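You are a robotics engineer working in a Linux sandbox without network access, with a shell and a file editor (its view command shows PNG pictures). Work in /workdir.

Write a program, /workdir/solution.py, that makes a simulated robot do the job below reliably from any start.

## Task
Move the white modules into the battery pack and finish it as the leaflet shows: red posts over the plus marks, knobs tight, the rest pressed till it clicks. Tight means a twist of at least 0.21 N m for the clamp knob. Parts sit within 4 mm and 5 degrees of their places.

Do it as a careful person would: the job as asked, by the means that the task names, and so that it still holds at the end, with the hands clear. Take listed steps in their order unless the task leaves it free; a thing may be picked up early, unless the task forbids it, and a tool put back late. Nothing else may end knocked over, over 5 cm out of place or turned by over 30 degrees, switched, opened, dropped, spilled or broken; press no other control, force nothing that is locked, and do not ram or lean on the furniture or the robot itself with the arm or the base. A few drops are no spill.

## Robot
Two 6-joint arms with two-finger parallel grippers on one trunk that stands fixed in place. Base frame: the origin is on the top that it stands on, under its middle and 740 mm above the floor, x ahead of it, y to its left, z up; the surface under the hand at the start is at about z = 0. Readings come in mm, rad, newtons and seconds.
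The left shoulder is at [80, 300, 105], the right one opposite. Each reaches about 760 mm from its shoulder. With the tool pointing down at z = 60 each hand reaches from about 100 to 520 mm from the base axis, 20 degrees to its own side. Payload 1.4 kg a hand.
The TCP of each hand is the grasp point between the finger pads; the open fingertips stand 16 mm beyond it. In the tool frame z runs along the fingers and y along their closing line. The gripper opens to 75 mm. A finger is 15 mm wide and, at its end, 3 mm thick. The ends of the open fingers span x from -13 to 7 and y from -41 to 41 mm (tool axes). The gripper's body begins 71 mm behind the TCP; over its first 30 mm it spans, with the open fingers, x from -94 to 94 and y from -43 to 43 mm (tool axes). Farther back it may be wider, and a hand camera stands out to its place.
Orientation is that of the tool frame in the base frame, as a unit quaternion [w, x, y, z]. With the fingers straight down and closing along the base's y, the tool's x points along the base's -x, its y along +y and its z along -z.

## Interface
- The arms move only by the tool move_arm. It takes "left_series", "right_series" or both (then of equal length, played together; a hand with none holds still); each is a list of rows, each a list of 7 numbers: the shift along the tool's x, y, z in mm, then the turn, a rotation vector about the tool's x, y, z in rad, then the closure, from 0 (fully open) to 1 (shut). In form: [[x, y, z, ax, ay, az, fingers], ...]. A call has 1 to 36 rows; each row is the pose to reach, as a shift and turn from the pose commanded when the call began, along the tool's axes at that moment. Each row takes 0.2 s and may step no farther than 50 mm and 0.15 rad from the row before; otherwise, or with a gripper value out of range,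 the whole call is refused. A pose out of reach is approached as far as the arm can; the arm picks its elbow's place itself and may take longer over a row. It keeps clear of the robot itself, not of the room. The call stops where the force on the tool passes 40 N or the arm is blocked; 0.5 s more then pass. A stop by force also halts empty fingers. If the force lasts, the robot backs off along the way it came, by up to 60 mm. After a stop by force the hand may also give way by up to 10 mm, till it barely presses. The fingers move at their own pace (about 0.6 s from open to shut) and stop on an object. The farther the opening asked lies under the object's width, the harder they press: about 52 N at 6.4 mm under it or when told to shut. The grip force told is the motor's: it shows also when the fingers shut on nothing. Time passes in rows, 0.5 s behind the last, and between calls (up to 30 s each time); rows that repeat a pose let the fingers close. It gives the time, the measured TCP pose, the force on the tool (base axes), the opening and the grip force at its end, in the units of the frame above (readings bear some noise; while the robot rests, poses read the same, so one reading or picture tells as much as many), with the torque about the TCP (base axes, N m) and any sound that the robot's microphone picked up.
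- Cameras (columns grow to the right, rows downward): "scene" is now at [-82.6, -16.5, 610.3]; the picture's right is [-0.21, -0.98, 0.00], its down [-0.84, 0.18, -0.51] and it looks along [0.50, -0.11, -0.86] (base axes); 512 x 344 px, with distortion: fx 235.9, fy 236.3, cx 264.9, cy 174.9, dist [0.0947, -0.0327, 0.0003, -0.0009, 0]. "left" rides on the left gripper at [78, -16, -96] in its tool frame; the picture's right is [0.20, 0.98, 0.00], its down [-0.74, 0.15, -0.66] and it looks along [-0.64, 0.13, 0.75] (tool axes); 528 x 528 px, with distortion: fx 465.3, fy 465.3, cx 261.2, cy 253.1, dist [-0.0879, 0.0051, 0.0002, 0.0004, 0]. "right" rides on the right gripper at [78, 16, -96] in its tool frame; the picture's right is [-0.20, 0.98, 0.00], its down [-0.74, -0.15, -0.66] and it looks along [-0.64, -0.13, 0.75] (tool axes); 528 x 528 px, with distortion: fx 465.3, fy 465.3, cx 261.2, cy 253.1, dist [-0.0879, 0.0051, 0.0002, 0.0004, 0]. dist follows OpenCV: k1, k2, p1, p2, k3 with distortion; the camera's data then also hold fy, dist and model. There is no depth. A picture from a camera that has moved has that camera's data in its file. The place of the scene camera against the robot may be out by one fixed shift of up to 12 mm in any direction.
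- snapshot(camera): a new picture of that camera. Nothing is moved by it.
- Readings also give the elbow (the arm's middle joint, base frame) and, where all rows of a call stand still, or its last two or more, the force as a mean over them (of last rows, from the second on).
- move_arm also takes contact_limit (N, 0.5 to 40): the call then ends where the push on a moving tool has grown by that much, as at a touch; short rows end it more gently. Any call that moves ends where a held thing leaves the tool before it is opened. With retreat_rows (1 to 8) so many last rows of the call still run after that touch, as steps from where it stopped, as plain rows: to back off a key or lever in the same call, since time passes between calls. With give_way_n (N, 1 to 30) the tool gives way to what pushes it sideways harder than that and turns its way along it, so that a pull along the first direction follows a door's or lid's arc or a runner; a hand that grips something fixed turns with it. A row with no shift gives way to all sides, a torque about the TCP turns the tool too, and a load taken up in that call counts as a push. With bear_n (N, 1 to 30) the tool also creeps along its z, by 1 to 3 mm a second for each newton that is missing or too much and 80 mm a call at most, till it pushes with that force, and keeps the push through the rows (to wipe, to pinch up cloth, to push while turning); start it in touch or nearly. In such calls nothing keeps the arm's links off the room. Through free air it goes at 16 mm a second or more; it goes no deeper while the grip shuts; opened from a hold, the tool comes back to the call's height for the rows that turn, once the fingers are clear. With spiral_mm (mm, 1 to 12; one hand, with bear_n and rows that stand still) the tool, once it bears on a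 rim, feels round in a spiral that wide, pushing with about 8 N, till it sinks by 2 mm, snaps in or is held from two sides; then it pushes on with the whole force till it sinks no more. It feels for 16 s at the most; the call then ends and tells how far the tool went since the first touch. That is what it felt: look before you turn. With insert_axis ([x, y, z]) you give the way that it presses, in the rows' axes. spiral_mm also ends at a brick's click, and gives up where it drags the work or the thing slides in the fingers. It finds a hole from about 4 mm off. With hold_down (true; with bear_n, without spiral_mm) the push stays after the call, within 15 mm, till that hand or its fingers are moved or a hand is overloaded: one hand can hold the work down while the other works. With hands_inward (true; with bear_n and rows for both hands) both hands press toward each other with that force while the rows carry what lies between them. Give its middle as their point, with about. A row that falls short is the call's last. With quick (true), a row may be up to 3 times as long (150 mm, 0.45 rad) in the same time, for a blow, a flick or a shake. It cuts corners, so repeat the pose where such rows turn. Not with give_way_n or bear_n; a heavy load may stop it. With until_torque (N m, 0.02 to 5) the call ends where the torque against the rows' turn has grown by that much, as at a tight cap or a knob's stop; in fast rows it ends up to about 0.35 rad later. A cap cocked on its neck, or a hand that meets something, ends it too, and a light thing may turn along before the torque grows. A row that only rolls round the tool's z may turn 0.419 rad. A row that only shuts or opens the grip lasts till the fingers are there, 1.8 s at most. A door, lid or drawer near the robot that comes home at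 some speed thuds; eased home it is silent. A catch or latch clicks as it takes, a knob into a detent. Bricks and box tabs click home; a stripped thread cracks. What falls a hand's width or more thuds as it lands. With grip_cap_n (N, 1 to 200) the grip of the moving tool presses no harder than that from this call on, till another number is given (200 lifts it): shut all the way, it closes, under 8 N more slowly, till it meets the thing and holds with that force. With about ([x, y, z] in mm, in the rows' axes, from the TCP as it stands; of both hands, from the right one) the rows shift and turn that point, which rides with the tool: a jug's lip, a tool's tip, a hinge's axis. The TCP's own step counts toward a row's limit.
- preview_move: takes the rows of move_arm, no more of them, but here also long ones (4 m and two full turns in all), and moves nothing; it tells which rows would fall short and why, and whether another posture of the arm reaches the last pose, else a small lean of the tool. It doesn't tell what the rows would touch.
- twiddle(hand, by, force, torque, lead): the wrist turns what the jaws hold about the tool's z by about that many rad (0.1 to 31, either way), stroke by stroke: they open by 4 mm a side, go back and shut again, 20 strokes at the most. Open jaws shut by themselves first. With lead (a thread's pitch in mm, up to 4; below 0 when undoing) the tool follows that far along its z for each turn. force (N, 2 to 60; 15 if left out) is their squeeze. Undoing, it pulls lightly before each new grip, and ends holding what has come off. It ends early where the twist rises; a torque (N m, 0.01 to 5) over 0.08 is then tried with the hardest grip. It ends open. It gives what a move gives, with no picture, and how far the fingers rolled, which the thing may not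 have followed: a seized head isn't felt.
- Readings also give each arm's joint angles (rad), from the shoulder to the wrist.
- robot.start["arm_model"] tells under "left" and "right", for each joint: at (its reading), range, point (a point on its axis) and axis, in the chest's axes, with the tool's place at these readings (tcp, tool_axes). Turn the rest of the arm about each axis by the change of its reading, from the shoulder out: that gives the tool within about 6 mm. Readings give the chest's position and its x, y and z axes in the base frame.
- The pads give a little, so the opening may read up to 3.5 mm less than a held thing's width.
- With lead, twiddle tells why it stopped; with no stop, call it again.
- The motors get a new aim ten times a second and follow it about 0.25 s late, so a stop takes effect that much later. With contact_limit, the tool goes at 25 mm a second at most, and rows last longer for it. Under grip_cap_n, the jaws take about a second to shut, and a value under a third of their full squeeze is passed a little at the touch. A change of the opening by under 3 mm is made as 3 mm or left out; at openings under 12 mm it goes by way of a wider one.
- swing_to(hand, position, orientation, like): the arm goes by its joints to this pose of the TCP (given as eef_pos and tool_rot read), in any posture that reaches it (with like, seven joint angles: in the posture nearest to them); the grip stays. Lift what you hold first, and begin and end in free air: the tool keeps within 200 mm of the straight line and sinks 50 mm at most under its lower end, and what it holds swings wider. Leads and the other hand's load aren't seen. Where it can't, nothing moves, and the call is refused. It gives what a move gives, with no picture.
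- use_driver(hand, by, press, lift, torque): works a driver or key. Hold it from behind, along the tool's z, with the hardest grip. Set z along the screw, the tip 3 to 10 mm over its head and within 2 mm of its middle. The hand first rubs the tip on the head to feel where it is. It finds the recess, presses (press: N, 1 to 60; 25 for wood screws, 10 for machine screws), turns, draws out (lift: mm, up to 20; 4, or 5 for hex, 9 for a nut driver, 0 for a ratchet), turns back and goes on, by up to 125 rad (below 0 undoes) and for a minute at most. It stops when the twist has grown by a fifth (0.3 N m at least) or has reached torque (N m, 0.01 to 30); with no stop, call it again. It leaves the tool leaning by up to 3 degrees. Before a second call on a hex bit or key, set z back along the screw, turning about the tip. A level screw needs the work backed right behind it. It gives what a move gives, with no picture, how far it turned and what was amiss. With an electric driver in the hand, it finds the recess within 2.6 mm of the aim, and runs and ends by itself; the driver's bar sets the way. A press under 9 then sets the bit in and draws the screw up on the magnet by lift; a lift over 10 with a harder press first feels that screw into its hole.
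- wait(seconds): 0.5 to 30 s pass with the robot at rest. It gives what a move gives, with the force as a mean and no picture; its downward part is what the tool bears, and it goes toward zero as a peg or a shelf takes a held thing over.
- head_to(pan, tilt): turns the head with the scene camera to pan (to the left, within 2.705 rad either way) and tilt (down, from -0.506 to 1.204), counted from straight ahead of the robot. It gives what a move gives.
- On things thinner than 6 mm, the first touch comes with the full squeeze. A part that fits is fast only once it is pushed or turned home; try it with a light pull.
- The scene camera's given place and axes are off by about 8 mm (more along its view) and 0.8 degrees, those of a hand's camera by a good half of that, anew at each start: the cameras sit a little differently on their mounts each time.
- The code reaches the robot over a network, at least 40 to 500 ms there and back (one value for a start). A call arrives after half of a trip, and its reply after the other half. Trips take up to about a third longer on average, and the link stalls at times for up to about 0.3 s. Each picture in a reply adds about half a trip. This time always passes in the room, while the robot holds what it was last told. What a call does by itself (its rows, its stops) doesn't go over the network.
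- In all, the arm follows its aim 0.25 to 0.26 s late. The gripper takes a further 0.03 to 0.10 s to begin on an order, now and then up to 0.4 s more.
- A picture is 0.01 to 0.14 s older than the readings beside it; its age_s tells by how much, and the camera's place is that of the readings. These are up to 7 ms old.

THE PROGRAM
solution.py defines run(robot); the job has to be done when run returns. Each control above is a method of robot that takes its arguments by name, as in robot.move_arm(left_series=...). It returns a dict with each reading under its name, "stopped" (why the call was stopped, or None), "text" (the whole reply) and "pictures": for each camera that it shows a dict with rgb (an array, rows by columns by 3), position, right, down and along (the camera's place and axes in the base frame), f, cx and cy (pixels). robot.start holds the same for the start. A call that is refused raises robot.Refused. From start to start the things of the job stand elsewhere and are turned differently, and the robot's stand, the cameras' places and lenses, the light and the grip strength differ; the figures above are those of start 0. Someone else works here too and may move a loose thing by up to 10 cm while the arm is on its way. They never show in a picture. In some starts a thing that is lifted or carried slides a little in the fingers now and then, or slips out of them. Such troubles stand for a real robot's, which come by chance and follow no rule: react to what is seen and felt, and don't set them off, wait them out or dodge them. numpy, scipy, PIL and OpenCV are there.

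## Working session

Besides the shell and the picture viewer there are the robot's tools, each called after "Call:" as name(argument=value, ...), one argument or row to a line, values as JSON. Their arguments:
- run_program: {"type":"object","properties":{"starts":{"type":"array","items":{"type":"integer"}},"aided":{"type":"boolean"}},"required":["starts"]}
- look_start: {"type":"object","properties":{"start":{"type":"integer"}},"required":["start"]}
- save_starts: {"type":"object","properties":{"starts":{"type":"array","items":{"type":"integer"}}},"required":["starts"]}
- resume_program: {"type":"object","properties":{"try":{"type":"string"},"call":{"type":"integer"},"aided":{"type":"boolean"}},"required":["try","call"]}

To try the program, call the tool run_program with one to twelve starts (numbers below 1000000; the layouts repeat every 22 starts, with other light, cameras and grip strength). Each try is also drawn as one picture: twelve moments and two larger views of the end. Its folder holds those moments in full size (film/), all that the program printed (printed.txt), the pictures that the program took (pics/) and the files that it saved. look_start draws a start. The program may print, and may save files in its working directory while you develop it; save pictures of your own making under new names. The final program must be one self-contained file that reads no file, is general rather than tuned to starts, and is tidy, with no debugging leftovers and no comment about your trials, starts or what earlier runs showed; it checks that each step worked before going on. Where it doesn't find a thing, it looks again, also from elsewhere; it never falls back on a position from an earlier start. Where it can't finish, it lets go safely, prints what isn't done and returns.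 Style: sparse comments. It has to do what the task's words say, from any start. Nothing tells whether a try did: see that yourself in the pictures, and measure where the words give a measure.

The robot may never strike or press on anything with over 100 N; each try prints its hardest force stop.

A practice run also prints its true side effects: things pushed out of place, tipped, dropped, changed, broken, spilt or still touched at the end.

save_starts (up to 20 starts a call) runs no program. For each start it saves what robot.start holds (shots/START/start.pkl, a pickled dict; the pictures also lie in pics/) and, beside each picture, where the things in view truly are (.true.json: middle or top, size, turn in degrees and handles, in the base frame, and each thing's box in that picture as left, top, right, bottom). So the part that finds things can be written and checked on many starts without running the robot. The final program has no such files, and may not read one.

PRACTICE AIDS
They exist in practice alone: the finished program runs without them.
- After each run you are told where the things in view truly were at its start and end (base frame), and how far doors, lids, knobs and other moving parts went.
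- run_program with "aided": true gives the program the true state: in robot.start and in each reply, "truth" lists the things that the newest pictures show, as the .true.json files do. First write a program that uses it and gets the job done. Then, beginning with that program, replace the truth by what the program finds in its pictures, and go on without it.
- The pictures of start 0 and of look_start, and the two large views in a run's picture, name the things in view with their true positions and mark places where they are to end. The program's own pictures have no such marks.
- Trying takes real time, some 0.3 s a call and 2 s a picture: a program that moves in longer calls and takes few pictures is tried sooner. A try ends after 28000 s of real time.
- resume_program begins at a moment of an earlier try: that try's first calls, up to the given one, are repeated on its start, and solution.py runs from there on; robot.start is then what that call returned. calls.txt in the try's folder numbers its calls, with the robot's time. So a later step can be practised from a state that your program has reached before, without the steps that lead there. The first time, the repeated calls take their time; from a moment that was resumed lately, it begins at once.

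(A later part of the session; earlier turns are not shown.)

```bash
cd /workdir; cat src/c_models.py src/d_view.py
```

```text
# The robot. A finger, in the tool's frame: height, least and greatest x, inner and outer face.

FINGER = ((16.0, -5.7, 6.0, 0.0, 2.9), (-11.4, -30.3, 6.2, 0.85, 7.7), (-52.0, -53.5, 6.3, 2.0, 24.5),
          (-71.0, -94.0, 8.0, 2.0, 25.0))
LINKS = [Shape([box(x, 0, hx, hy, z0, z1, "any", edges=False) for x, hx, hy, z0, z1 in boxes]) for boxes in (
    [(5, 46, 44, -105, 35)], [(0, 32, 38, -30, 295)], [(-25, 58, 40, -36, 110), (-55, 34, 34, 110, 278)], [(0, 38, 38, -30, 105)],
    [(0, 36, 36, -30, 30)], [(0, 36, 36, 0, 70)])]
TRUNK = Shape([turned(0, 0, ((58, 0), (58, 14)), "any", edges=False), box(0, 0, 36, 36, 0, 40, "any", edges=False),
               Solid([oblong(-26, 26, -26, 26, 0), oblong(-186, -134, -26, 26, 560)], "any", edges=False)] +
              [s for y in (-300, 300) for s in (box(60, y, 40, 104, 0, 5, "any", edges=False),
                                                box(60, y, 40, 40, 0, 135, "any", edges=False))])


@functools.lru_cache(8)
def gripper_shape(gap):
    solids = [box(-42, 0, 54, 75, -100, -63, "dark", edges=False)]
    for s in (-1, 1):
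        rings = [oblong(x0, x1, *sorted((s * (gap / 2 + i), s * (gap / 2 + o))), z) for z, x0, x1, i, o in FINGER]
        solids += [Solid(rings[k:k + 2], "dark", rims=False, ribs=False, edges=k < 2) for k in range(3)]
    return Shape(solids)


# The parts, upright, with the origin in the middle of the foot.

BAY, POST, STUD, FLOOR = 66.0, 43.0, 160.0, 10.0
BOTH = (-1, 1)


def ramp(x0, x1, y0, y1, z0, z1, bevel, inset, colour):
    rings = [oblong(x0, x1, y0, y1, z0), oblong(x0, x1, y0, y1, z1 - bevel),
             oblong(*(np.array([x0, x1, y0, y1]) + bevel * np.array(inset)), z1)]
    return Solid(rings, colour)


def chassis_solids():
    solids = [box(0, -24, 175.6, 89.5, FLOOR - 0.1, FLOOR, "steel"), box(0, -24, 175, 89, 0, FLOOR - 0.2, "any", edges=False)]
    for s in BOTH:
        solids += [ramp(-146.0, 146.0, 58.5, 65.5, FLOOR, 27.5, 2.0, (0, 0, 1, 0), "dark"),
                   ramp(139.7, 146.8, -58.5, 58.5, FLOOR, 38.0, 2.0, (1, 0, 0, 0), "dark"),
                   turned(STUD, 0, ((6, FLOOR), (6, 67)), "shiny"), turned(STUD, 0, ((3, 67), (3, 83), (2, 84)), "shiny")]
        solids += [ramp(k * BAY - 7.25, k * BAY + 7.25, 48.4, 59.0, FLOOR, 28.0, 2.5, (1, -1, 1, 0), "dark") for k in range(-2, 3)]
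        solids += [mark((k - 1.5) * BAY, 36, 11, 2.75, FLOOR, "dark" if k % 2 else "red") for k in range(4)]
        solids += [mark((k - 1.5) * BAY, 36, 2.75, 11, FLOOR, "red") for k in (0, 2)]
        if s < 0:
            for solid in solids[2:]:
                solid.moved(flat(0, 0, math.pi))
    return solids + socket(-75, -94, 25.55, 9.57, 5, FLOOR, 21.2, "dark") + socket(75, -94, 20.55, 12.55, 5, FLOOR, 21.2, "orange")


def module_solids():
    solids = [Solid([oblong(-25 + i, 25 - i, -58 + i, 58 - i, z, 0.8) for z, i in ((0, 1.5), (5, 0.3))], "dark", False, False),
              pillow(0, 0, 25, 58, 4.5, 57, "white", 1.5)]
    for s, colour in ((1, "red"), (-1, "dark")):
        solids += [mark(0, s * 43.3, 21, 11.2, 57, colour), turned(0, s * POST, ((9, 57), (9, 59.5)), colour, n=12),
                   turned(0, s * POST, ((4, 59.5), (4, 70.3), (2.5, 72)), "copper", n=12, rims=False)]
    return solids


def spacer_solids():
    return [box(0, 0, 6.5, 47.5, 0, 57, "dark"), box(0, 0, 6.5, 11, 57, 81, "dark", 1.5)]


def frame_solids():
    return [solid for s in BOTH for solid in (box(0, s * 21, 144, 6, 0, 8, "brass"), box(s * 160, 0, 16, 27, 0, 8, "brass"),
                                              dot(s * STUD, 0, 4.1, 8, "any"))]


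def knob_solids():
    return [turned(0, 0, ((7.5, 0), (7.5, 14)), "shiny"), turned(0, 0, ((15, 14), (15, 30)), "sky", n=10), dot(0, 0, 3.2, 30, "any")]


def link_solids():
    return [pillow(0, 0, 44, 9.9, 0, 18, "orange", 1.3)] + [dot(s * BAY / 2, 0, 6.1, 18, "dark") for s in BOTH]


def cap_solids(colour):
    return [turned(0, 0, ((10, 0), (10, 19), (8, 21)), colour)]


def monitor_solids():
    return [box(0, 0, 20, 4, 0, 11, "dark"), pillow(0, 0, 28, 11, 10, 50, "green", 2.2),
            mark(0, 29, 22.2, 8.2, 11, "white").moved(pose(R=rx(math.pi / 2)))]


def plug_solids():
    return [box(0, 0, 15, 7, 0, 11, "dark"), pillow(0, 0, 22, 13, 10, 28, "orange", 2), box(0, 0, 12, 7, 27, 43, "orange"),
            pillow(0, 0, 26, 9, 42, 54, "orange", 2.5)]


def stand_solids():
    return [box(0, 0, 85, 20, 0, 4, "steel")] + socket(-45, 0, 25.55, 9.57, 5, 4, 15, "steel") + \
        socket(50, 0, 20.55, 12.55, 5, 4, 15, "steel")


def rack_solids():
    return [box(0, 0, 106, 40, 0, 6, "steel")] + [box(k * 44 + s * 9, 0, 2, 30, 6, 16, "steel") for k in range(-2, 3) for s in BOTH]


def rest_solids():
    return [box(s * 100, 0, 6, 40, 0, 14, "steel") for s in BOTH] + [box(0, 0, 100, 8, 0, 4, "steel")]


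def leaflet_solids():
    board = [box(0, 135, 210, 135, -3, 0, "white"), mark(0, 135, 200, 125, 0, "any")]
    return [solid.moved(pose(R=rx(1.3))) for solid in board] + [box(0, 60, 210, 55, 0, 2, "any", edges=False)]


def lying(shape, R, lift=0.0):
    """The pose in which a shape, turned by R, rests on the table with its middle over the origin."""
    middle = R @ shape.middle
    return pose((-middle[0], -middle[1], lift - (shape.corners @ R[2]).min()), R)


class Kind:
    def __init__(self, name, solids, count, colour, anchor, period, rests=((0, 0),), lift=0.0, mass=0.0):
        """colour, anchor: a patch by which it is spotted; period: of its symmetry about z; rests: its turns about x and y."""
        self.name, self.shape, self.count, self.mass = name, Shape(solids), count, mass
        self.colour, self.anchor, self.period = colour, np.array(anchor, float), period * DEG
        self.rests = [lying(self.shape, rx(a * DEG) @ ry(b * DEG), lift) for a, b in rests]


CHASSIS = Kind("chassis", chassis_solids(), 1, "orange", (75, -94, 20), 360)
MODULE = Kind("module", module_solids(), 4, "red", (0, 43, 57), 360, mass=0.3)
SPACER = Kind("cooling spacer", spacer_solids(), 5, "dark", (0, 0, 50), 180, mass=0.04)
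FRAME = Kind("clamp frame", frame_solids(), 1, "brass", (0, 0, 8), 180, lift=14, mass=0.15)
KNOB = Kind("clamp knob", knob_solids(), 2, "sky", (0, 0, 26), 36, mass=0.02)
LINK = Kind("busbar link", link_solids(), 3, "orange", (0, 0, 14), 180, mass=0.04)
RED_CAP = Kind("red cap", cap_solids("red"), 1, "red", (0, 0, 14), 1, mass=0.01)
BLACK_CAP = Kind("black cap", cap_solids("dark"), 1, "dark", (0, 0, 12), 1, mass=0.01)
MONITOR = Kind("cell monitor", monitor_solids(), 1, "green", (0, 0, 30), 360, ((-90, 0),), mass=0.04)
PLUG = Kind("service plug", plug_solids(), 1, "orange", (0, 0, 30), 180, ((-90, 0),), mass=0.04)
STAND = Kind("plug stand", stand_solids(), 1, "steel", (0, 0, 4), 360)
RACK = Kind("spacer rack", rack_solids(), 1, "steel", (0, 0, 6), 180)
FULL_RACK = Kind("full rack", rack_solids() + [s.moved(pose((k * 44, 0, 6))) for k in range(-2, 3) for s in spacer_solids()],
                 1, "dark", (0, 0, 45), 180)
REST = Kind("frame rest", rest_solids(), 1, "steel", (0, 0, 6), 180)
LEAFLET = Kind("leaflet", leaflet_solids(), 1, "white", (0, 30, 110), 360)


# Pictures, and the edges that a shape shows in them.

TABLE_RGB = np.array([94.0, 125.0, 155.0])


def lookup(img, uv):
    uv = np.asarray(uv, np.float32)
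    grid = uv.reshape(-1, 2)
    pad = -len(grid) % 256
    grid = np.vstack([grid, np.zeros((pad + 256 * (not len(grid)), 2), np.float32)]).reshape(-1, 256, 2)
    out = cv2.remap(img, grid, None, cv2.INTER_LINEAR, borderMode=cv2.BORDER_REPLICATE)
    return out.reshape(-1, *img.shape[2:])[:uv.size // 2].reshape(*uv.shape[:-1], *img.shape[2:])


def table_colour(rgb):
    """The median colour of the blue top and the share of the picture that it fills."""
    c = rgb[::4, ::4].reshape(-1, 3).astype(float) + 10
    u, v = np.log(c[:, 0] / c[:, 1]), np.log(c[:, 2] / c[:, 1])
    blue = (v - u > 0.3) & (u > -0.75) & (u < -0.08) & (v > 0.05) & (c[:, 1] > 55)
    return (np.median(c[blue], axis=0) - 10, blue.mean()) if blue.sum() > 50 else (TABLE_RGB, 0.0)


class View:
    def __init__(self, picture, table=None):
        rgb = np.ascontiguousarray(picture["rgb"], np.uint8)
        self.h, self.w = rgb.shape[:2]
        self.f = np.array([picture["f"], picture.get("fy", picture["f"])], float)
        self.c = np.array([picture["cx"], picture["cy"]], float)
        self.K = np.array([[self.f[0], 0, self.c[0]], [0, self.f[1], self.c[1]], [0, 0, 1]])
        dist = np.asarray(picture.get("dist", np.zeros(5)), float)
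        mx, my = cv2.initUndistortRectifyMap(self.K, dist, None, self.K, (self.w, self.h), cv2.CV_32FC1)
        self.valid = ((mx > 1) & (my > 1) & (mx < self.w - 2) & (my < self.h - 2)).astype(np.float32)
        self.valid[[0, 1, -2, -1]] = self.valid[:, [0, 1, -2, -1]] = 0
        gain = (TABLE_RGB / (table_colour(rgb)[0] if table is None else table)).astype(np.float32)
        self.rgb = cv2.remap(rgb.astype(np.float32), mx, my, cv2.INTER_CUBIC, borderMode=cv2.BORDER_REPLICATE) * gain
        c = np.maximum(cv2.GaussianBlur(self.rgb, (0, 0), 0.6), 0) + 10
        u, v = np.log(c[..., 0] / c[..., 1]), np.log(c[..., 2] / c[..., 1])
        burnt = cv2.remap(rgb.min(2), mx, my, cv2.INTER_LINEAR) > 235
        self.hue, self.sat = np.degrees(np.arctan2(v, u)), np.where(burnt, 0, np.hypot(u, v))
        self.light = np.log(c.mean(2) / (TABLE_RGB.mean() + 10))
        axes = np.column_stack([picture["right"], picture["down"], picture["along"]])
        left, _, right = np.linalg.svd(axes)
        self.told = pose(picture["position"], left @ right)
        self.maps = {}

    def like(self, colour):
        """How well each pixel fits a colour, from 0 to 1."""
        colour = COLOUR_NAMES[colour] if not isinstance(colour, str) else colour
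        if colour not in self.maps:
            hue, spread, s0, s1, l0, l1 = COLOURS[colour]
            off = np.maximum(np.abs((self.hue - hue + 180) % 360 - 180) - spread, 0) / 7
            pale = np.maximum(np.maximum(s0 - self.sat, self.sat - s1), 0) / (0.035 + 0.15 * s0)
            dim = np.maximum(np.maximum(math.log(l0 + 0.01) - self.light, self.light - math.log(l1)), 0) / 0.18
            self.maps[colour] = np.exp(-0.5 * (off ** 2 + pale ** 2 + dim ** 2)).astype(np.float32)
        return self.maps[colour]

    def likes(self, colours, uv):
        out = np.ones(uv.shape[:-1], np.float32)
        for c in np.unique(colours):
            if c != ANY:
                out[colours == c] = lookup(self.like(c), uv[colours == c])
        return out

    def project(self, P):
        return P[..., :2] / np.maximum(P[..., 2:], 1.0) * self.f + self.c

    def rays(self, uv):
        uv = np.asarray(uv, float)
        return np.concatenate([(uv - self.c) / self.f, np.ones(uv.shape[:-1] + (1,))], -1)

    def on_level(self, camera, uv, z):
        d = self.rays(uv) @ camera[:3, :3].T
        return camera[:3, 3] + d * ((z - camera[2, 3]) / np.minimum(d[..., 2:], -0.02))


def cast(rays, camera, scene):
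    """Inverse depth, colour and index of what rays (camera's frame) hit in scene, a list of (shape, pose)."""
    near = np.maximum(-(rays @ camera[2, :3]) / max(camera[2, 3], 1.0), 0)
    colour = np.where(near > 1 / 1100, TABLE, ANY)
    which = np.full(len(rays), -1)
    lengths = np.linalg.norm(rays, axis=1)
    for k, (shape, T) in enumerate(scene):
        M = inv(T) @ camera
        to = (shape.middle - M[:3, 3]) @ M[:3, :3]
        gap = to @ to - shape.radius ** 2
        rows = np.flatnonzero(rays @ to > math.sqrt(gap) * lengths) if gap > 0 else np.arange(len(rays))
        if len(rows):
            w, solid = shape.cast(M[:3, 3], rays[rows] @ M[:3, :3].T)
            hit = w > near[rows]
            rows = rows[hit]
            near[rows], colour[rows], which[rows] = w[hit], shape.colours[solid[hit]], k
    return near, colour, which


class Edges:
    """Points on the edges that scene[index] shows, with their normals in the picture and the colours beside them."""

    def __init__(self, view, camera, scene, index, step=4.0, most=700, border=0):
        shape, T = scene[index]
        M = inv(camera) @ T
        front = shape.planes[:, :3] @ inv(M)[:3, 3] > shape.planes[:, 3]
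        a, b, f1, f2, crease = shape.edges.T
        P = apply(M, shape.corners)
        ids = np.flatnonzero(((front[f1] != front[f2]) | (front[f1] & (crease > 0))) & (np.maximum(P[a, 2], P[b, 2]) > 30))
        A, B = P[a[ids]], P[b[ids]]
        span = np.linalg.norm(view.f * (B - A)[:, :2] - (view.project((A + B) / 2) - view.c) * (B - A)[:, 2:], axis=1)
        count = span / np.maximum((A + B)[:, 2] / 2, 30) / step
        count = np.where(count > 0.35, np.clip(np.round(count), 1, 300), 0).astype(int)
        edge = np.repeat(ids, count)
        t = (np.arange(count.sum()) - np.repeat(np.cumsum(count) - count, count) + 0.5) / np.repeat(count, count)
        along = P[b[edge]] - P[a[edge]]
        Q = P[a[edge]] + t[:, None] * along
        uv = view.project(Q)
        d = view.project(Q + 1e-3 * along) - uv
        normal = np.column_stack([-d[:, 1], d[:, 0]]) / (np.linalg.norm(d, axis=1, keepdims=True) + 1e-12)
        keep = (Q[:, 2] > 30) & (uv.min(1) > -border) & (uv[:, 0] < view.w + border) & (uv[:, 1] < view.h + border)
        keep = np.flatnonzero(keep if border else keep & (lookup(view.valid, uv) > 0.99))
        edge, t, Q, uv, normal = edge[keep], t[keep], Q[keep], uv[keep], normal[keep]

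        reach = np.array([0, -0.7, 0.7, -2.2, 2.2])[:, None, None]
        near, colour, which = (v.reshape(5, -1) for v in cast(view.rays(uv + reach * normal).reshape(-1, 3), camera, scene))
        own = 1 / Q[:, 2]
        kink = np.abs(near[1] + near[2] - 2 * own) * view.f[0] / (0.7 * own)
        keep = (near[0] < 1 / (Q[:, 2] - 0.3)) & ((which[1] == index) | (which[2] == index))
        keep &= (near[3:].max(0) < 1 / (Q[:, 2] - 4)) | np.all((which[3:] == index) | (near[3:] < own), axis=0)
        keep &= (colour[1] != colour[2]) | (kink > 0.5)
        keep &= (colour[3] != colour[4]) | (colour[1] == colour[2])
        keep &= (colour[1] == colour[3]) & (colour[2] == colour[4])
        keep = np.flatnonzero(keep)
        self.thinned = max(1.0, len(keep) / most)
        keep = keep[(np.arange(min(most, len(keep))) * self.thinned).astype(int)]
        self.edge, self.t, self.uv, self.normal = edge[keep], t[keep], uv[keep], normal[keep]
        self.points = apply(inv(M), Q[keep])
        self.left, self.right = colour[3, keep], colour[4, keep]
        self.telling = self.left != self.right
        self.length = step * self.thinned

    def __len__(self):
        return len(self.t)

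    def search(self, view, reach, keep=3):
        """The likeliest places of each edge along its normal, and how well they fit."""
        s = np.arange(-reach - 3, reach + 3.1, 0.5)
        line = self.uv[:, None] + s[None, :, None] * self.normal[:, None]
        aside = 1.2 * self.normal[:, None, ::-1] * (1, -1)
        rgb = (lookup(view.rgb, line) + lookup(view.rgb, line + aside) + lookup(view.rgb, line - aside)) / 3
        grad = np.linalg.norm(rgb[:, 7:-1 - 2] + rgb[:, 6:-2 - 2] - rgb[:, 4:-4 - 2] - rgb[:, 3:-5 - 2], axis=2) / 3
        line, s = line[:, 5:-5], s[6:-6]
        level = rgb[:, 6:-6].mean(2)
        before, here, after = grad[:, :-2], grad[:, 1:-1], grad[:, 2:]
        line = line[:, 1:-1]
        off = 2.5 * self.normal[:, None]
        score = (view.likes(self.left, line - off) + 0.02) * (view.likes(self.right, line + off) + 0.02)
        rising = np.sign(rgb[:, 8:-4].sum(2) - rgb[:, 4:-8].sum(2))
        score[rising * (SHADE[self.right] - SHADE[self.left])[:, None] == -2] = 0
        floor = (2.5 + 0.04 * level) ** 2
        score = score * here ** 2 / (here ** 2 + floor * np.where(self.telling, 4, 1)[:, None])
        score *= (here >= before) & (here > after) & (lookup(view.valid, line) > 0.99)
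        place = s + 0.25 * np.clip((after - before) / np.maximum(2 * here - before - after, 1e-6), -1, 1)
        best = np.argsort(-score, axis=1)[:, :keep]
        self.found, self.score = np.take_along_axis(place, best, 1), np.take_along_axis(score, best, 1)
        self.score[~self.telling] *= 0.5
        return self

    def errors(self, view, M, sigma):
        """The points in the camera's frame at pose M, how far each lies off its found edge, and its weight."""
        Q = apply(M, self.points)
        r = self.found - np.sum((view.project(Q) - self.uv) * self.normal, axis=1)[:, None]
        w = self.score * np.exp(-0.5 * (r / sigma) ** 2)
        total = w.sum(1)
        return Q, (w * r).sum(1) / (total + 1e-9), total / (total + 0.15)

    def jacobian(self, view, Q, about=0.0):
        """Derivatives of the errors by a shift and a turn of the points, in the camera's frame."""
        g = self.normal * view.f / Q[:, 2:]
        g = np.column_stack([g, -np.sum(g * Q[:, :2], axis=1) / Q[:, 2]])
        return np.hstack([g, np.cross(Q - about, g)])

    def agreement(self, view, uv, gap=2.5):
        """How well the colours beside the edges fit if these stand at uv (edges by guesses by 2), for each guess."""
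        k = self.telling
        off = gap * self.normal[k][:, None]
        fit = view.likes(self.left[k], uv[k] - off) * view.likes(self.right[k], uv[k] + off)
        swapped = view.likes(self.left[k], uv[k] + off) * view.likes(self.right[k], uv[k] - off)
        inside = lookup(view.valid, uv[k])
        return ((fit - 0.7 * swapped * fit) * inside).sum(0) / (0.5 * inside.sum(0) + 0.5 * k.sum() + 1e-6)
```

```bash
cd /workdir; cat src/e_world.py src/f_find.py
```

```text
# What is believed about the arms' errors, the cameras and the things: one Kalman filter.

TOLD_MOUNT = {"left": pose((78.3, -16.15, -95.4), rot((-0.5997, -0.4876, 1.3035))),
              "right": pose((78.1, 16.2, -97.9), rot((-0.5147, -0.6328, 1.6893)))}
OFFSET, FLEX, PLAY, BASE, SLACK, MOUNT = (slice(6 * k, 6 * k + 6) for k in range(6))
ARM_MEAN = np.concatenate([np.zeros(6), np.array([0, 0.04, -0.04, 0.42, 0.55, 0]) * DEG,
                           np.array([-0.18, -0.05, 0, -0.07, -0.13, -0.09]) * DEG, spread((0, 0, -1.3), (0, -1, 0)), np.zeros(12)])
ARM_SD = np.concatenate([np.array([0.7, 0.7, 0.7, 2.4, 1.6, 3.2]) * DEG, np.array([0, 0.05, 0.06, 0.15, 0.15, 0]) * DEG,
                         np.full(6, 0.06 * DEG), spread((9, 4, 2.5), (0.4, 0.5, 0)), spread(0.35, 0.09), spread(3.5, 0.3)])
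ON_TABLE = spread((60, 60, 0.15), (0.1, 0.1, 15))


class Thing:
    def __init__(self, kind, T, at):
        self.kind, self.shape, self.T, self.at = kind, kind.shape, T, at
        self.hand = None
        self.fixed = kind.mass == 0

    def __repr__(self):
        return self.kind.name


class Posture:
    """An arm as it is read: its joints, the way each moved last, the finger gap and the force that it exerts."""

    def __init__(self, hand):
        self.hand, self.q, self.way, self.gap, self.push = hand, np.zeros(6), np.zeros(6), 75.0, np.zeros(6)
        self.held = None
        self.seen_at = None

    def weight(self, frames):
        torque = own_weight(frames)
        if self.held:
            centre = apply(frames[-1] @ self.held.T, self.held.shape.middle)
            torque = torque + torque_of(frames, centre, np.array([0, 0, -9.81 * self.held.kind.mass]))
        return torque


class World:
    def __init__(self):
        self.arms = {hand: Posture(hand) for hand in HANDS}
        self.at = {"left": slice(0, 36), "right": slice(36, 72), "scene": slice(72, 78)}
        self.x = np.concatenate([ARM_MEAN, ARM_MEAN, np.zeros(6)])
        self.x[self.at["right"]][MOUNT][2] = 2.5
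        self.P = np.diag(np.concatenate([ARM_SD, ARM_SD, spread(10, 0.7)]) ** 2)
        self.head, self.things, self.spare = None, [], []
        self.rng = np.random.default_rng(0)

    def all(self, kind):
        return [thing for thing in self.things if thing.kind is kind]

    def add(self, kind, T, sd=ON_TABLE):
        if not self.spare:
            self.spare.append(slice(len(self.P), len(self.P) + 6))
            self.P = np.pad(self.P, (0, 6))
        thing = Thing(kind, T, self.spare.pop())
        self.things.append(thing)
        self.define(thing, T, sd)
        return thing

    def remove(self, thing):
        self.things.remove(thing)
        self.spare.append(thing.at)

    def define(self, thing, T, sd, like=None):
        """Sets a thing's pose anew; like, a pose and its derivatives, is what it stands or hangs on."""
        thing.T = T
        J = np.zeros((6, len(self.P))) if like is None else lever(T[:3, 3] - like[0][:3, 3]) @ like[1]
        JP = J @ self.P
        self.P[thing.at], self.P[:, thing.at] = JP, JP.T
        self.P[thing.at, thing.at] = JP @ J.T + np.diag(sd ** 2)

    def loosen(self, at, sd):
        self.P[at, at] += np.diag(sd ** 2)

    def arm_pose(self, hand, q, way, derivatives=False):
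        x, arm = self.x[self.at[hand]], self.arms[hand]
        weight = arm.weight(chain(hand, q)) - arm.push
        frames = chain(hand, q + x[OFFSET] + x[FLEX] * weight + x[PLAY] * way)
        foot = pose(arm_foot(hand))
        base = nudged(foot, x[BASE]) @ inv(foot)
        T = nudged(base @ frames[-1], x[SLACK])
        if not derivatives:
            return T
        J, joints = np.zeros((6, len(self.P))), both_turned(base) @ jacobian(frames)
        J[:, self.at[hand]][:, :30] = np.hstack([joints, joints * weight, joints * way, lever(T[:3, 3] - foot[:3, 3]), np.eye(6)])
        return T, J

    def tool(self, hand, derivatives=False):
        return self.arm_pose(hand, self.arms[hand].q, self.arms[hand].way, derivatives)

    def joints_for(self, hand, T, way=np.zeros(6), near=None):
        """The readings at which the tool truly stands at T."""
        q = ik(hand, T)[0] if near is None else near
        for _ in range(3 if near is None else 2):
            q = ik(hand, T @ inv(self.arm_pose(hand, q, way)) @ fk(hand, q))[0]
        return q

    def riding(self, hand, local, at):
        T, J = self.tool(hand, True)
        J = lever(T[:3, :3] @ local[:3, 3]) @ J
        J[:, at] += both_turned(T)
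        return T @ local, J

    def mount(self, hand):
        return nudged(TOLD_MOUNT[hand], self.x[self.at[hand]][MOUNT])

    def camera(self, eye):
        if eye in HANDS:
            return self.riding(eye, self.mount(eye), slice(self.at[eye].stop - 6, self.at[eye].stop))
        J = np.zeros((6, len(self.P)))
        J[:, self.at[eye]] = np.eye(6)
        return nudged(self.head, self.x[self.at[eye]]), J

    def place(self, thing):
        if thing.hand:
            return self.riding(thing.hand, thing.T, thing.at)
        J = np.zeros((6, len(self.P)))
        J[:, thing.at] = np.eye(6)
        return thing.T, J

    def where(self, thing):
        return self.tool(thing.hand) @ thing.T if thing.hand else thing.T

    def robot_parts(self, eye=None):
        parts = [(TRUNK, np.eye(4))]
        for hand, arm in self.arms.items():
            parts.append((gripper_shape(round(arm.gap, 1)), self.tool(hand)))
            if hand != eye:
                parts += list(zip(LINKS, chain(hand, arm.q + self.x[self.at[hand]][OFFSET])))
        return parts

    def scene(self, eye):
        return [(thing.shape, self.where(thing)) for thing in self.things] + self.robot_parts(eye)

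    def aim(self, eye, view):
        """Takes in where a camera stood for a picture."""
        if eye in HANDS:
            arm = self.arms[eye]
            arm.q = ik(eye, view.told @ inv(TOLD_MOUNT[eye]))[0]
            moved = 9.0 if arm.seen_at is None else np.abs(arm.q - arm.seen_at).max()
            keep, arm.seen_at = math.exp(-moved / 0.5 - 0.1 * (moved > 0.002)), arm.q
            at = slice(self.at[eye].start + SLACK.start, self.at[eye].start + SLACK.stop)
            self.x[at] *= keep
            self.P[at] *= keep
            self.P[:, at] *= keep
            self.loosen(at, ARM_SD[SLACK] * math.sqrt(1 - keep ** 2))
        else:
            if self.head is not None:
                self.loosen(self.at[eye], spread(8, 0.7) * angle_between(self.head, view.told))
            self.head = view.told

    def state(self):
        return self.x.copy(), [thing.T for thing in self.things]

    def set_state(self, state, change=None):
        self.x = state[0].copy() if change is None else state[0] + change[:len(self.x)]
        for thing, T in zip(self.things, state[1]):
            thing.T = T if change is None else nudged(T, change[thing.at])

    def relative(self, eye, thing):
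        """The pose of a thing (None: the eye's own gripper) in a camera's frame, and its derivatives."""
        C, JC = self.camera(eye)
        T, JT = self.place(thing) if thing else self.tool(eye, True)
        return C, inv(C) @ T, both_turned(C).T @ (JT - lever(T[:3, 3] - C[:3, 3]) @ JC)

    def sweep(self, view, edges, M, S):
        """The best change of pose M, of covariance S, by the colours beside the edges."""
        Q = apply(M, edges.points)
        values, vectors = np.linalg.eigh(S)
        L = vectors * np.sqrt(np.maximum(values, 0))
        moves = L[:3].T + np.cross(L[3:].T, (Q - M[:3, 3])[:, None])
        B = (moves[..., :2] - moves[..., 2:] * (Q[:, :2] / Q[:, 2:])[:, None]) * view.f / Q[:, None, 2:]
        values, vectors = np.linalg.eigh(np.einsum("nji,nki->jk", B, B) / len(B))
        pixels = np.sqrt(np.maximum(values, 1e-9))
        if pixels.max() < 1.8 or edges.telling.sum() < 6:
            return np.zeros(6), min(pixels.max(), 6.0)
        B = np.einsum("nji,jk->nik", B, vectors).astype(np.float32)
        guesses = self.rng.normal(size=(int(np.clip(20 * np.prod(np.maximum(1, pixels / 2.5)), 150, 5000)), 6)) * 1.3
        guesses[0] = 0
        size = np.clip(0.12 * np.ptp(edges.uv, axis=0).min(), 1.5, 4.5)
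        for gap, jitter in ((size, 3.0), (min(size, 3.0), 1.5), (min(size, 2.5), 0.0)):
            uv = edges.uv[:, None].astype(np.float32) + (B @ guesses.T.astype(np.float32)).transpose(0, 2, 1)
            best = guesses[np.argsort(0.004 * np.sum(guesses ** 2, axis=1) - edges.agreement(view, uv, gap))[:20]]
            guesses = np.vstack([best, np.repeat(best, 15, 0) + self.rng.normal(size=(300, 6)) * np.minimum(jitter / pixels, 0.5)])
        return L @ vectors @ best[0], 2.5

    def fit(self, eye, view, thing, near=None, least=0.45, gate=30.0):
        """Fits a thing's edges in a picture and takes the result in; gives the share that fit, None if too little shows."""
        start, change = self.state(), np.zeros(len(self.P))
        index = self.things.index(thing) if thing else len(self.things) + 1 + (eye == "right") * (1 + len(LINKS))
        floor = np.diag((spread(0.12, 0.08) if eye in HANDS else spread(1.5, 0.8)) ** 2)
        C, M, H = self.relative(eye, thing)
        S = H @ self.P @ H.T + floor
        edges = Edges(view, C, self.scene(eye), index, step=5 if eye in HANDS else 2.5, most=220)
        if len(edges) < 8:
            return None
        searched = S
        if near is not None:
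            N = both_turned(C).T @ np.diag(near ** -2.0) @ both_turned(C)
            searched = np.linalg.inv(np.linalg.inv(S) + N)
        offset, doubt = self.sweep(view, edges, M, searched)
        for sigma in (doubt, 1.2, 0.7) if doubt > 1.5 else (1.3, 0.7):
            pull = np.linalg.solve(S, offset)
            change = self.P @ H.T @ pull
            self.set_state(start, change)
            C, M, H = self.relative(eye, thing)
            S, base = H @ self.P @ H.T + floor, H @ change
            edges = Edges(view, C, self.scene(eye), index, step=3.5 if eye in HANDS else 2, most=500)
            if len(edges) < 8:
                self.set_state(start)
                return None
            edges.search(view, math.ceil(2 * sigma + 1.5))
            offset = base + floor @ pull
            for wide in (1.5, 1, 1):
                moved = nudged(M, offset - base)
                Q, r, w = edges.errors(view, moved, wide * sigma)
                if thing is None:
                    w = w * (edges.points[:, 2] > -42) * edges.telling
                J = edges.jacobian(view, Q, moved[:3, 3])
                weighted = J.T * w * min(1, edges.length / 25) / (0.3 + 0.3 * sigma) ** 2
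                A = weighted @ J
                offset = S @ np.linalg.solve(np.eye(6) + A @ S, A @ offset + weighted @ r)
        pull = np.linalg.solve(S, offset)
        counted = np.where(edges.telling, 1.0, 0.3) * (True if thing else edges.points[:, 2] > -42)
        share = float(counted @ w / (counted.sum() + 2))
        self.last_fit = dict(edges=edges, w=w, M=moved, surprise=float(pull @ offset), share=share)
        if share < least or pull @ offset > gate:
            self.set_state(start)
            return min(share, 0.99 * least)
        PH = self.P @ H.T
        self.set_state(start, PH @ pull)
        self.P -= PH @ np.linalg.solve(np.eye(6) + A @ S, A) @ PH.T
        self.P = (self.P + self.P.T) / 2
        return share


# Finding things in a picture by their colours.

def rests_period(kind, rest):
    return kind.period if abs(rest[2, 2]) > 0.9 else 2 * math.pi


class Finder:
    def __init__(self, world, eye, view):
        self.world, self.eye, self.view = world, eye, view
        self.cell = 1 if eye == "scene" else 3
        columns, rows = np.meshgrid(np.arange(0, view.w, self.cell), np.arange(0, view.h, self.cell))
        self.uv = np.stack([columns, rows], -1).astype(np.float32)
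        self.rays = view.rays(self.uv).reshape(-1, 3)
        self.camera = world.camera(eye)[0]
        self.near = np.zeros(columns.shape, np.float32)
        self.known = np.full(columns.shape, -1)
        self.cover(world.scene(eye))

    def cover(self, scene):
        near, colour, which = (v.reshape(self.near.shape) for v in cast(self.rays, self.camera, scene))
        hit = (which >= 0) & (near > self.near)
        self.near[hit], self.known[hit] = near[hit], colour[hit]

    def seeds(self, kind, most):
        """Middles of the patches of a kind's colour that nothing known accounts for."""
        view, level = self.view, apply(kind.rests[0], kind.anchor)[2]
        ground = view.on_level(self.camera, self.uv, level)
        depth = (ground - self.camera[:3, 3]) @ self.camera[:3, 2]
        usable = (ground[..., 0] > -150) & (ground[..., 0] < 830) & (np.abs(ground[..., 1]) < 950) & (depth < 1200)
        taken = cv2.dilate((self.known >= 0).astype(np.uint8), np.ones((3, 3), np.uint8)) > 0
        like = (view.like(kind.colour) * view.valid)[::self.cell, ::self.cell] * usable * ~taken
        patch = min(kind.shape.radius * 0.35, 40) if kind not in (CHASSIS, MODULE) else 12
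        size = patch * view.f[0] / np.median(depth[usable]) / self.cell if usable.any() else 1
        like = cv2.GaussianBlur(like, (0, 0), max(size, 1))
        reach = 2 * int(max(size, 1.5)) + 1
        rows, columns = np.nonzero((like >= cv2.dilate(like, np.ones((reach, reach), np.uint8))) & (like > 0.1))
        order = np.argsort(-like[rows, columns])[:most]
        return ground[rows[order], columns[order]]

    def match(self, kind, poses, slide):
        """The best of these poses, each shifted in the picture by up to slide (mm): its score and the pose."""
        view, camera, shape = self.view, self.camera, kind.shape
        into = inv(camera)
        middle = apply(into @ poses[0], shape.middle)
        corners = np.vstack([apply(into @ T, shape.hull) for T in poses])
        if corners[:, 2].min() < 40:
            return -1.0, poses[0]
        uv = view.project(corners)
        step = max(shape.radius * view.f[0] / middle[2] / (30 if shape.radius > 100 else 17), 0.7)
        pad = int(slide * view.f[0] / middle[2] / step) + 1
        low, count = uv.min(0) - (3 + pad) * step, np.minimum(np.ptp(uv, axis=0) / step, 150).astype(int) + 7 + 2 * pad
        grid = low + step * np.stack(np.meshgrid(np.arange(count[0]), np.arange(count[1])), -1)
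        hidden = lookup(self.near, grid / self.cell)
        shown = lookup(view.valid, grid) * (hidden < 1 / (middle[2] + 0.2 * shape.radius))
        table = lookup(view.like("table"), grid)
        inside = {c: shown * ((lookup(view.like(c), grid) if c != ANY else 0.7 - 0.7 * table) * 1.3 - 0.3 - 0.7 * table)
                  for c in np.unique(shape.colours)}
        main = np.bincount(shape.colours, [np.prod(np.sort(np.ptp(s.corners, axis=0))[1:]) for s in shape.solids]).argmax()
        around = shown * (hidden == 0) * (table - (lookup(view.like(main), grid) if main != ANY else 0))
        inner = grid[pad:-pad, pad:-pad]
        rays, best = view.rays(inner).reshape(-1, 3), (-1.0, poses[0])
        for T in poses:
            M = inv(T) @ camera
            near, solid = (v.reshape(inner.shape[:2]) for v in shape.cast(M[:3, 3], rays @ M[:3, :3].T))
            body = near > 0
            ring = (cv2.dilate(body.astype(np.uint8), np.ones((5, 5), np.uint8)) > 0) & ~body
            total, weights = 0.0, 1e-6
            for evidence, mask in [(around, ring)] + [(inside[c], body & (shape.colours[solid] == c)) for c in inside]:
                if mask.any():
                    weight = math.sqrt(mask.sum())
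                    total = total + cv2.matchTemplate(evidence.astype(np.float32), mask.astype(np.float32), cv2.TM_CCORR) / weight
                    weights += weight
            if body.any() and total.max() / weights > best[0]:
                shift = (np.array(np.unravel_index(total.argmax(), total.shape))[::-1] - pad) * step
                centre = apply(T, shape.middle)
                there = view.on_level(camera, view.project(apply(into, centre)) + shift, centre[2])
                best = (float(total.max() / weights), shifted(T, there - centre))
        return best

    def guess(self, kind, seed, rest):
        period = rests_period(kind, rest)
        stride = min(0.3, 14 / kind.shape.radius)
        yaws = np.linspace(0, period, math.ceil(period / stride), endpoint=False)
        if kind is LEAFLET:
            yaws = np.arange(-0.6, 0.61, 0.1) - math.pi / 2
        anchor = apply(rest, kind.anchor)
        poses = [flat(*seed[:2], yaw) @ pose((-anchor[0], -anchor[1], 0)) @ rest for yaw in yaws]
        score, T = self.match(kind, poses, 20 if kind in (CHASSIS, MODULE) else 0.7 * kind.shape.radius)
        if score > 0.1:
            centre = pose(apply(T, kind.shape.middle) * (1, 1, 0))
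            turns = np.linspace(-1, 1, 7) * min(stride, period / 2) if period > 0.1 else [0]
            score, T = self.match(kind, [centre @ flat(0, 0, a) @ inv(centre) @ T for a in turns], 0.12 * kind.shape.radius)
        return score, T

    def guesses(self, kind, least, most=10):
        found = [self.guess(kind, seed, rest) for seed in self.seeds(kind, most) for rest in kind.rests]
        return sorted((g for g in found if g[0] > least), key=lambda g: -g[0])
```

```bash
cd /workdir; cat dev.py devw.py t12.py t15.py; cat src/x_explore.py src/x_run.py
```

```text
import json,glob,pickle,os,sys,time
for f in sorted(glob.glob('/workdir/src/[a-w]_*.py')):
    exec(compile(open(f).read(),f,'exec'))
np.set_printoptions(precision=2,suppress=True,linewidth=170)
def loadpic(path):
    p=json.load(open(path[:-4]+'.json'))
    p['rgb']=cv2.imread(path)[:,:,::-1].copy()
    for k in ('position','right','down','along','dist'): p[k]=np.array(p[k],float)
    return p
exec(open('fitgeo.py').read())
def world_from(r):
    W=World()
    for h in HANDS: W.arms[h].q=ik(h,reading(r,h))[0];W.arms[h].gap=r[h+'_finger_gap']
    return W
def overlay(W,eye,view,scale=2,extra=()):
    im=cv2.resize(np.clip(view.rgb,0,255).astype(np.uint8)[:,:,::-1].copy(),None,fx=scale,fy=scale,interpolation=cv2.INTER_CUBIC)
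    C=W.camera(eye)[0];sc=W.scene(eye)
    for k,t in enumerate(W.things):
        E=Edges(view,C,sc,k,step=2.5 if eye=='scene' else 4,most=600)
        for p in E.uv: cv2.circle(im,(int((p[0]+0.5)*scale*16-8),int((p[1]+0.5)*scale*16-8)),10,(0,255,255),-1,cv2.LINE_AA,4)
    if eye in HANDS: im=im[::-1,::-1].copy()
    for t,txt in extra:
        p=view.project(apply(inv(C)@W.where(t),t.shape.middle))
        if eye in HANDS: p=np.array([view.w,view.h])-p
        cv2.putText(im,txt,(int(p[0]*scale)+8,int(p[1]*scale)-8),0,0.4,(0,255,0),1)
    return im
def tile(ims,cols,out='v/m.png'):
    ims=list(ims);H=max(i.shape[0] for i in ims);Wd=max(i.shape[1] for i in ims)
    ims=[cv2.copyMakeBorder(i,0,H-i.shape[0],0,Wd-i.shape[1],cv2.BORDER_CONSTANT) for i in ims]
    while len(ims)%cols: ims.append(np.zeros_like(ims[0]))
    cv2.imwrite(out,np.vstack([np.hstack(ims[i:i+cols]) for i in range(0,len(ims),cols)]))
KN={'pack chassis':CHASSIS,'pack module':MODULE,'cooling spacer':SPACER,'clamp frame':FRAME,'clamp knob':KNOB,'busbar link':LINK}
def truth_pose(t):
    T=flat(*t['centre'][:2],t['yaw']*DEG,t['foot_top_z'][0])
    return T@pose((0,24,0)) if t['name']=='pack chassis' else T
def load_truth(s):
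    out={}
    for c in ('scene','left','right'):
        d=json.load(open(f'shots/{s}/pics/000_{c}.true.json'))
        for t in d if isinstance(d,list) else d.get('things',d): out[tuple(t['centre'])]=t
    return list(out.values())
def add_truth(W,truth,sd=spread((0.4,0.4,0.1),(0.1,0.1,0.4))):
    for t in truth:
        if t['name'] in KN: W.add(KN[t['name']],truth_pose(t),sd)
exec(open('devw.py').read())
ims=[]
for s in (3,5,10,17):
    st,calls=pickle.load(open(f'runs/005_start{s}/log.pkl','rb'))
    n,kw,r,note=[c for c in calls if c[3] and c[1].get('camera')=='scene'][0]
    W=world_from(note[2]['left']);v=View(r['pictures']['scene']);W.aim('scene',v)
    t0=time.time();F=Finder(W,'scene',v);ex=[];print('start',s,time.time()-t0)
    for kind in (CHASSIS,LEAFLET,FRAME,MODULE,FULL_RACK,LINK,PLUG,MONITOR,KNOB,RED_CAP,BLACK_CAP,STAND):
        t0=time.time();G=F.guesses(kind,0.1);out=[]
        for sc,T in G:
            if len(W.all(kind))>=kind.count: break
            if any(np.linalg.norm(t.T[:3,3]-T[:3,3])<20 for t in W.things): continue
            t=W.add(kind,T);q=W.fit('scene',v,t,spread(4,3),least=0.2);F.cover([(t.shape,t.T)]);ex.append((t,'%s %.2f'%(kind.name[-6:],sc)));out.append(q and round(q,2))
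        print(kind.name,'%.1fs'%(time.time()-t0),[round(g[0],2) for g in G],out)
    ims.append(overlay(W,'scene',v,1.55,ex))
tile(ims,2)
exec(open('devw.py').read())
from scipy.optimize import least_squares
for s,pix in ((8,[(302,185),(477,185),(288,42),(484,42)]),(1,[(303,208),(452,181),(267,76),(449,55)])):
    d=pickle.load(open(f'shots/{s}/start.pkl','rb'));W=world_from(d);add_truth(W,load_truth(s))
    v=View(d['pictures']['scene']);W.aim('scene',v)
    for t in W.things: W.fit('scene',v,t,least=0.3)
    C=W.camera('scene')[0];uv=(np.array(pix)+0.5)/1.55-0.5
    def f(x):
        T=flat(*x[:3])@pose(R=rx(x[3]));return (v.project(apply(inv(C)@T,[(-x[4],0,0),(x[4],0,0),(-x[4],x[5],0),(x[4],x[5],0)]))-uv).ravel()
    r=least_squares(f,[600,0,-1.57,1.3,200,270]);print(r.x,r.fun,W.all(FRAME)[0].T[:3,3],yaw_of(W.all(FRAME)[0].T))
D='runs/004_start0/pics/';d=pickle.load(open('shots/0/start.pkl','rb'));W=world_from(d);add_truth(W,load_truth(0))
W.add(KNOB,flat(306,-609,11*DEG),spread((.4,.4,.1),(.1,.1,.4))) if len(W.all(KNOB))<2 else 0
TB={h:table_colour(d['pictures'][h]['rgb'])[0] for h in HANDS}
for h in HANDS:
    v=View(d['pictures'][h]);W.aim(h,v);print(W.fit(h,v,None))
v=View(d['pictures']['scene']);W.aim('scene',v)
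for t in W.things: W.fit('scene',v,t,least=0.3)
F=Finder(W,'scene',v)
for kind in (MONITOR,PLUG,STAND,RED_CAP):
    G=[g for g in F.guesses(kind,0.1) if g[1][0,3]<500];t=W.add(kind,G[0][1]);print(kind.name,G[0][0],W.fit('scene',v,t,spread(4,3),least=0.2),t.T[:3,3]);F.cover([(t.shape,t.T)])
sp=W.all(SPACER);W.add(RACK,pose(sp[2].T[:3,3]*(1,1,0),sp[2].T[:3,:3]),spread((2,2,.1),(.1,.1,1)))
fr=W.all(FRAME)[0];W.add(REST,pose(fr.T[:3,3]*(1,1,0),fr.T[:3,:3]),spread((2,2,.1),(.1,.1,1)))
fs=sorted(f for f in glob.glob(D+'*.png') if 'scene' not in f and '000' not in f)
fs=[f for f in fs if 44<=int(f[-13:].split('_')[-2][-3:])<=66 or '107' in f]+fs
obs=[]
for i,f in enumerate(fs):
    h=f.split('_')[-1][:-4];v=View(loadpic(f),TB[h]);W.aim(h,v);out=[]
    for t in W.things:
        if t.kind in(RACK,REST,STAND,PLUG): continue
        q=W.fit(h,v,t,least=0.35)
        if q: out.append('%s %.2f/%d'%(t.kind.name[-4:],q,W.last_fit['surprise']))
    if '033' in f:
        G=Finder(W,h,v).guesses(BLACK_CAP,0.1);print([g[0] for g in G]);t=W.add(BLACK_CAP,G[0][1]);print(W.fit(h,v,t,spread(3,1)))
    if i>9: obs.append((f,h,W.camera(h)[0],W.tool(h)));print(f[-13:-4],*out)
pickle.dump((obs,[(t.kind.name,t.T) for t in W.things],TB),open('session.pkl','wb'))
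import os, sys, time, pickle
CAM = {"left": pose((78.3,-16.2,-95.4), np.array([[0.203,-0.738,-0.643],[0.979,0.152,0.134],[0,-0.657,0.754]])),
       "right": pose((78.2,16.3,-98.0), np.array([[-0.203,-0.738,-0.643],[0.979,-0.152,-0.134],[0,-0.657,0.754]]))}
def view_pose(hand, target, dist, yaw, lean, uv=(0,-0.1)):
    R = down(yaw, lean)
    C = pose((0,0,0),R) @ CAM[hand]
    d = C[:3,:3] @ unit((uv[0],uv[1],1))
    return pose(np.asarray(target,float) - d*dist - C[:3,3], R)
def swing(robot, hand, T):
    q,m = ik(hand,T)
    try:
        r = robot.swing_to(hand=hand, position=[float(v) for v in T[:3,3]], orientation=to_quat(T[:3,:3]), like=joints_as_read(hand,q))
    except robot.Refused as e:
        print('refused', e, m); return None
    Tm = pose(r[hand+'_eef_pos'], from_quat(r[hand+'_tool_rot']))
    print('swing',hand,'margin %.2f'%m,T[:3,3].round(1),(Tm[:3,3]-T[:3,3]).round(1),(rotvec(Tm[:3,:3]@T[:3,:3].T)/DEG).round(2),r['stopped'],r['t'])
    return r
def cur(r,hand): return pose(r[hand+'_eef_pos'], from_quat(r[hand+'_tool_rot']))
def shots(robot,hand,lst,safe=None):
    for (tg,dist,yaw,lean,uv) in lst:
        T=view_pose(hand,tg,dist,yaw,lean,uv)
        q,m=ik(hand,T)
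        if robot is None:
            print(hand,tg,T[:3,3].round(),'%.2f'%m); continue
        if m<0: continue
        if swing(robot,hand,T):
            robot.wait(seconds=0.5)
            robot.snapshot(camera=hand)
def feasible(hand,T,about=None,m0=0.06):
    about = T[:3,3] if about is None else np.asarray(about,float)
    d = about-arm_foot(hand); axis=unit((d[1],-d[0],0))
    for a in sorted(np.arange(-0.5,1.3,0.04),key=abs):
        M=pose(about,rot(axis*a))@pose(-about)@T
        if ik(hand,M)[1]>m0: return M
    return None
class Arm:
    def __init__(s,robot,hand):
        s.robot,s.hand=robot,hand; s.r=robot.start; s.cmd=cur(robot.start,hand); s.grip=0.0
    def follow(s,poses,**kw):
        for i in range(0,len(poses),36):
            rows=[]
            for T in poses[i:i+36]:
                D=inv(s.cmd)@T
                rows.append([float(v) for v in (*D[:3,3],*rotvec(D[:3,:3]),s.grip)])
            s.r=s.robot.move_arm(**{s.hand+'_series':rows},**kw)
            s.cmd=poses[i:i+36][-1]
            for k in s.r:
                if 'out of reach' in k: print(k,s.r[k])
            if s.r['stopped']:
                print('STOP',s.r['stopped']); s.cmd=cur(s.r,s.hand); return False
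        return True
    def line(s,A,B,step=35,turn=0.12):
        n=max(1,int(math.ceil(max(np.linalg.norm(A[:3,3]-B[:3,3])/step,angle_between(A,B)/turn))))
        return [blend(A,B,(i+1)/n) for i in range(n)]
    def arc(s,A,B):
        qa,qb=ik(s.hand,A)[0],ik(s.hand,B)[0]
        out=[A]
        for t in np.linspace(0,1,201)[1:]:
            T=fk(s.hand,qa+t*(qb-qa))
            if t==1 or np.linalg.norm(T[:3,3]-out[-1][:3,3])>35 or angle_between(T,out[-1])>0.11: out.append(T)
        return out[1:]
    def hop(s,T,z=190):
        A=feasible(s.hand,shifted(s.cmd,(0,0,max(0,z-s.cmd[2,3]))))
        B=feasible(s.hand,shifted(T,(0,0,max(0,z-T[2,3]))))
        return s.follow(s.line(s.cmd,A)+s.arc(A,B)+s.line(B,T,25)+[T,T])
def shots(arm,lst,hand=None):
    hand=hand or arm.hand
    for (tg,dist,yaw,lean,uv) in lst:
        T=feasible(hand,view_pose(hand,tg,dist,yaw,lean,uv),tg)
        if arm is None:
            print(hand,tg,None if T is None else (T[:3,3].round(),T[:3,2].round(2))); continue
        if T is None: continue
        arm.hop(T)
        Tm=cur(arm.r,hand)
        print(tg,(Tm[:3,3]-T[:3,3]).round(1),(rotvec(Tm[:3,:3]@T[:3,:3].T)/DEG).round(2),arm.r['t'])
        arm.robot.snapshot(camera=hand)
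class Log:
    def __init__(s,robot):
        s.robot=robot; s.calls=[]; s.start=robot.start; s.Refused=robot.Refused; s.note=None
    def __getattr__(s,name):
        def f(**kw):
            r=getattr(s.robot,name)(**kw)
            s.calls.append((name,kw,r,s.note)); return r
        return f
    def save(s): pickle.dump((s.start,s.calls),open('log.pkl','wb'))
def run(robot):
    robot=Log(robot)
    A={h:Arm(robot,h) for h in HANDS}
    h='left';L=A[h]
    T=pose((330,380*SIDE[h],200),down(0.2*SIDE[h],0.6))
    L.hop(T,230);q0=ik(h,T)[0]
    d=DEG*np.array([1,1,-1,1,1,1])
    for pi,prof in enumerate(([-3,-2,-1,0],[-3,-2.4,-2,-1.6,-1.2,-0.8,-0.4,0],[0],[-3,-2,-1.2,-0.6,-0.2,0])):
        for k in list(range(12))+[5,5,5]:
            q=q0+0.1*k*d
            robot.note=(pi,k,q);L.follow([fk(h,q+t*d) for t in [-3,-5,-5,-5,-5,-3.2,-3,-3,-3]+prof+[0,0,0]])
    robot.save()
```

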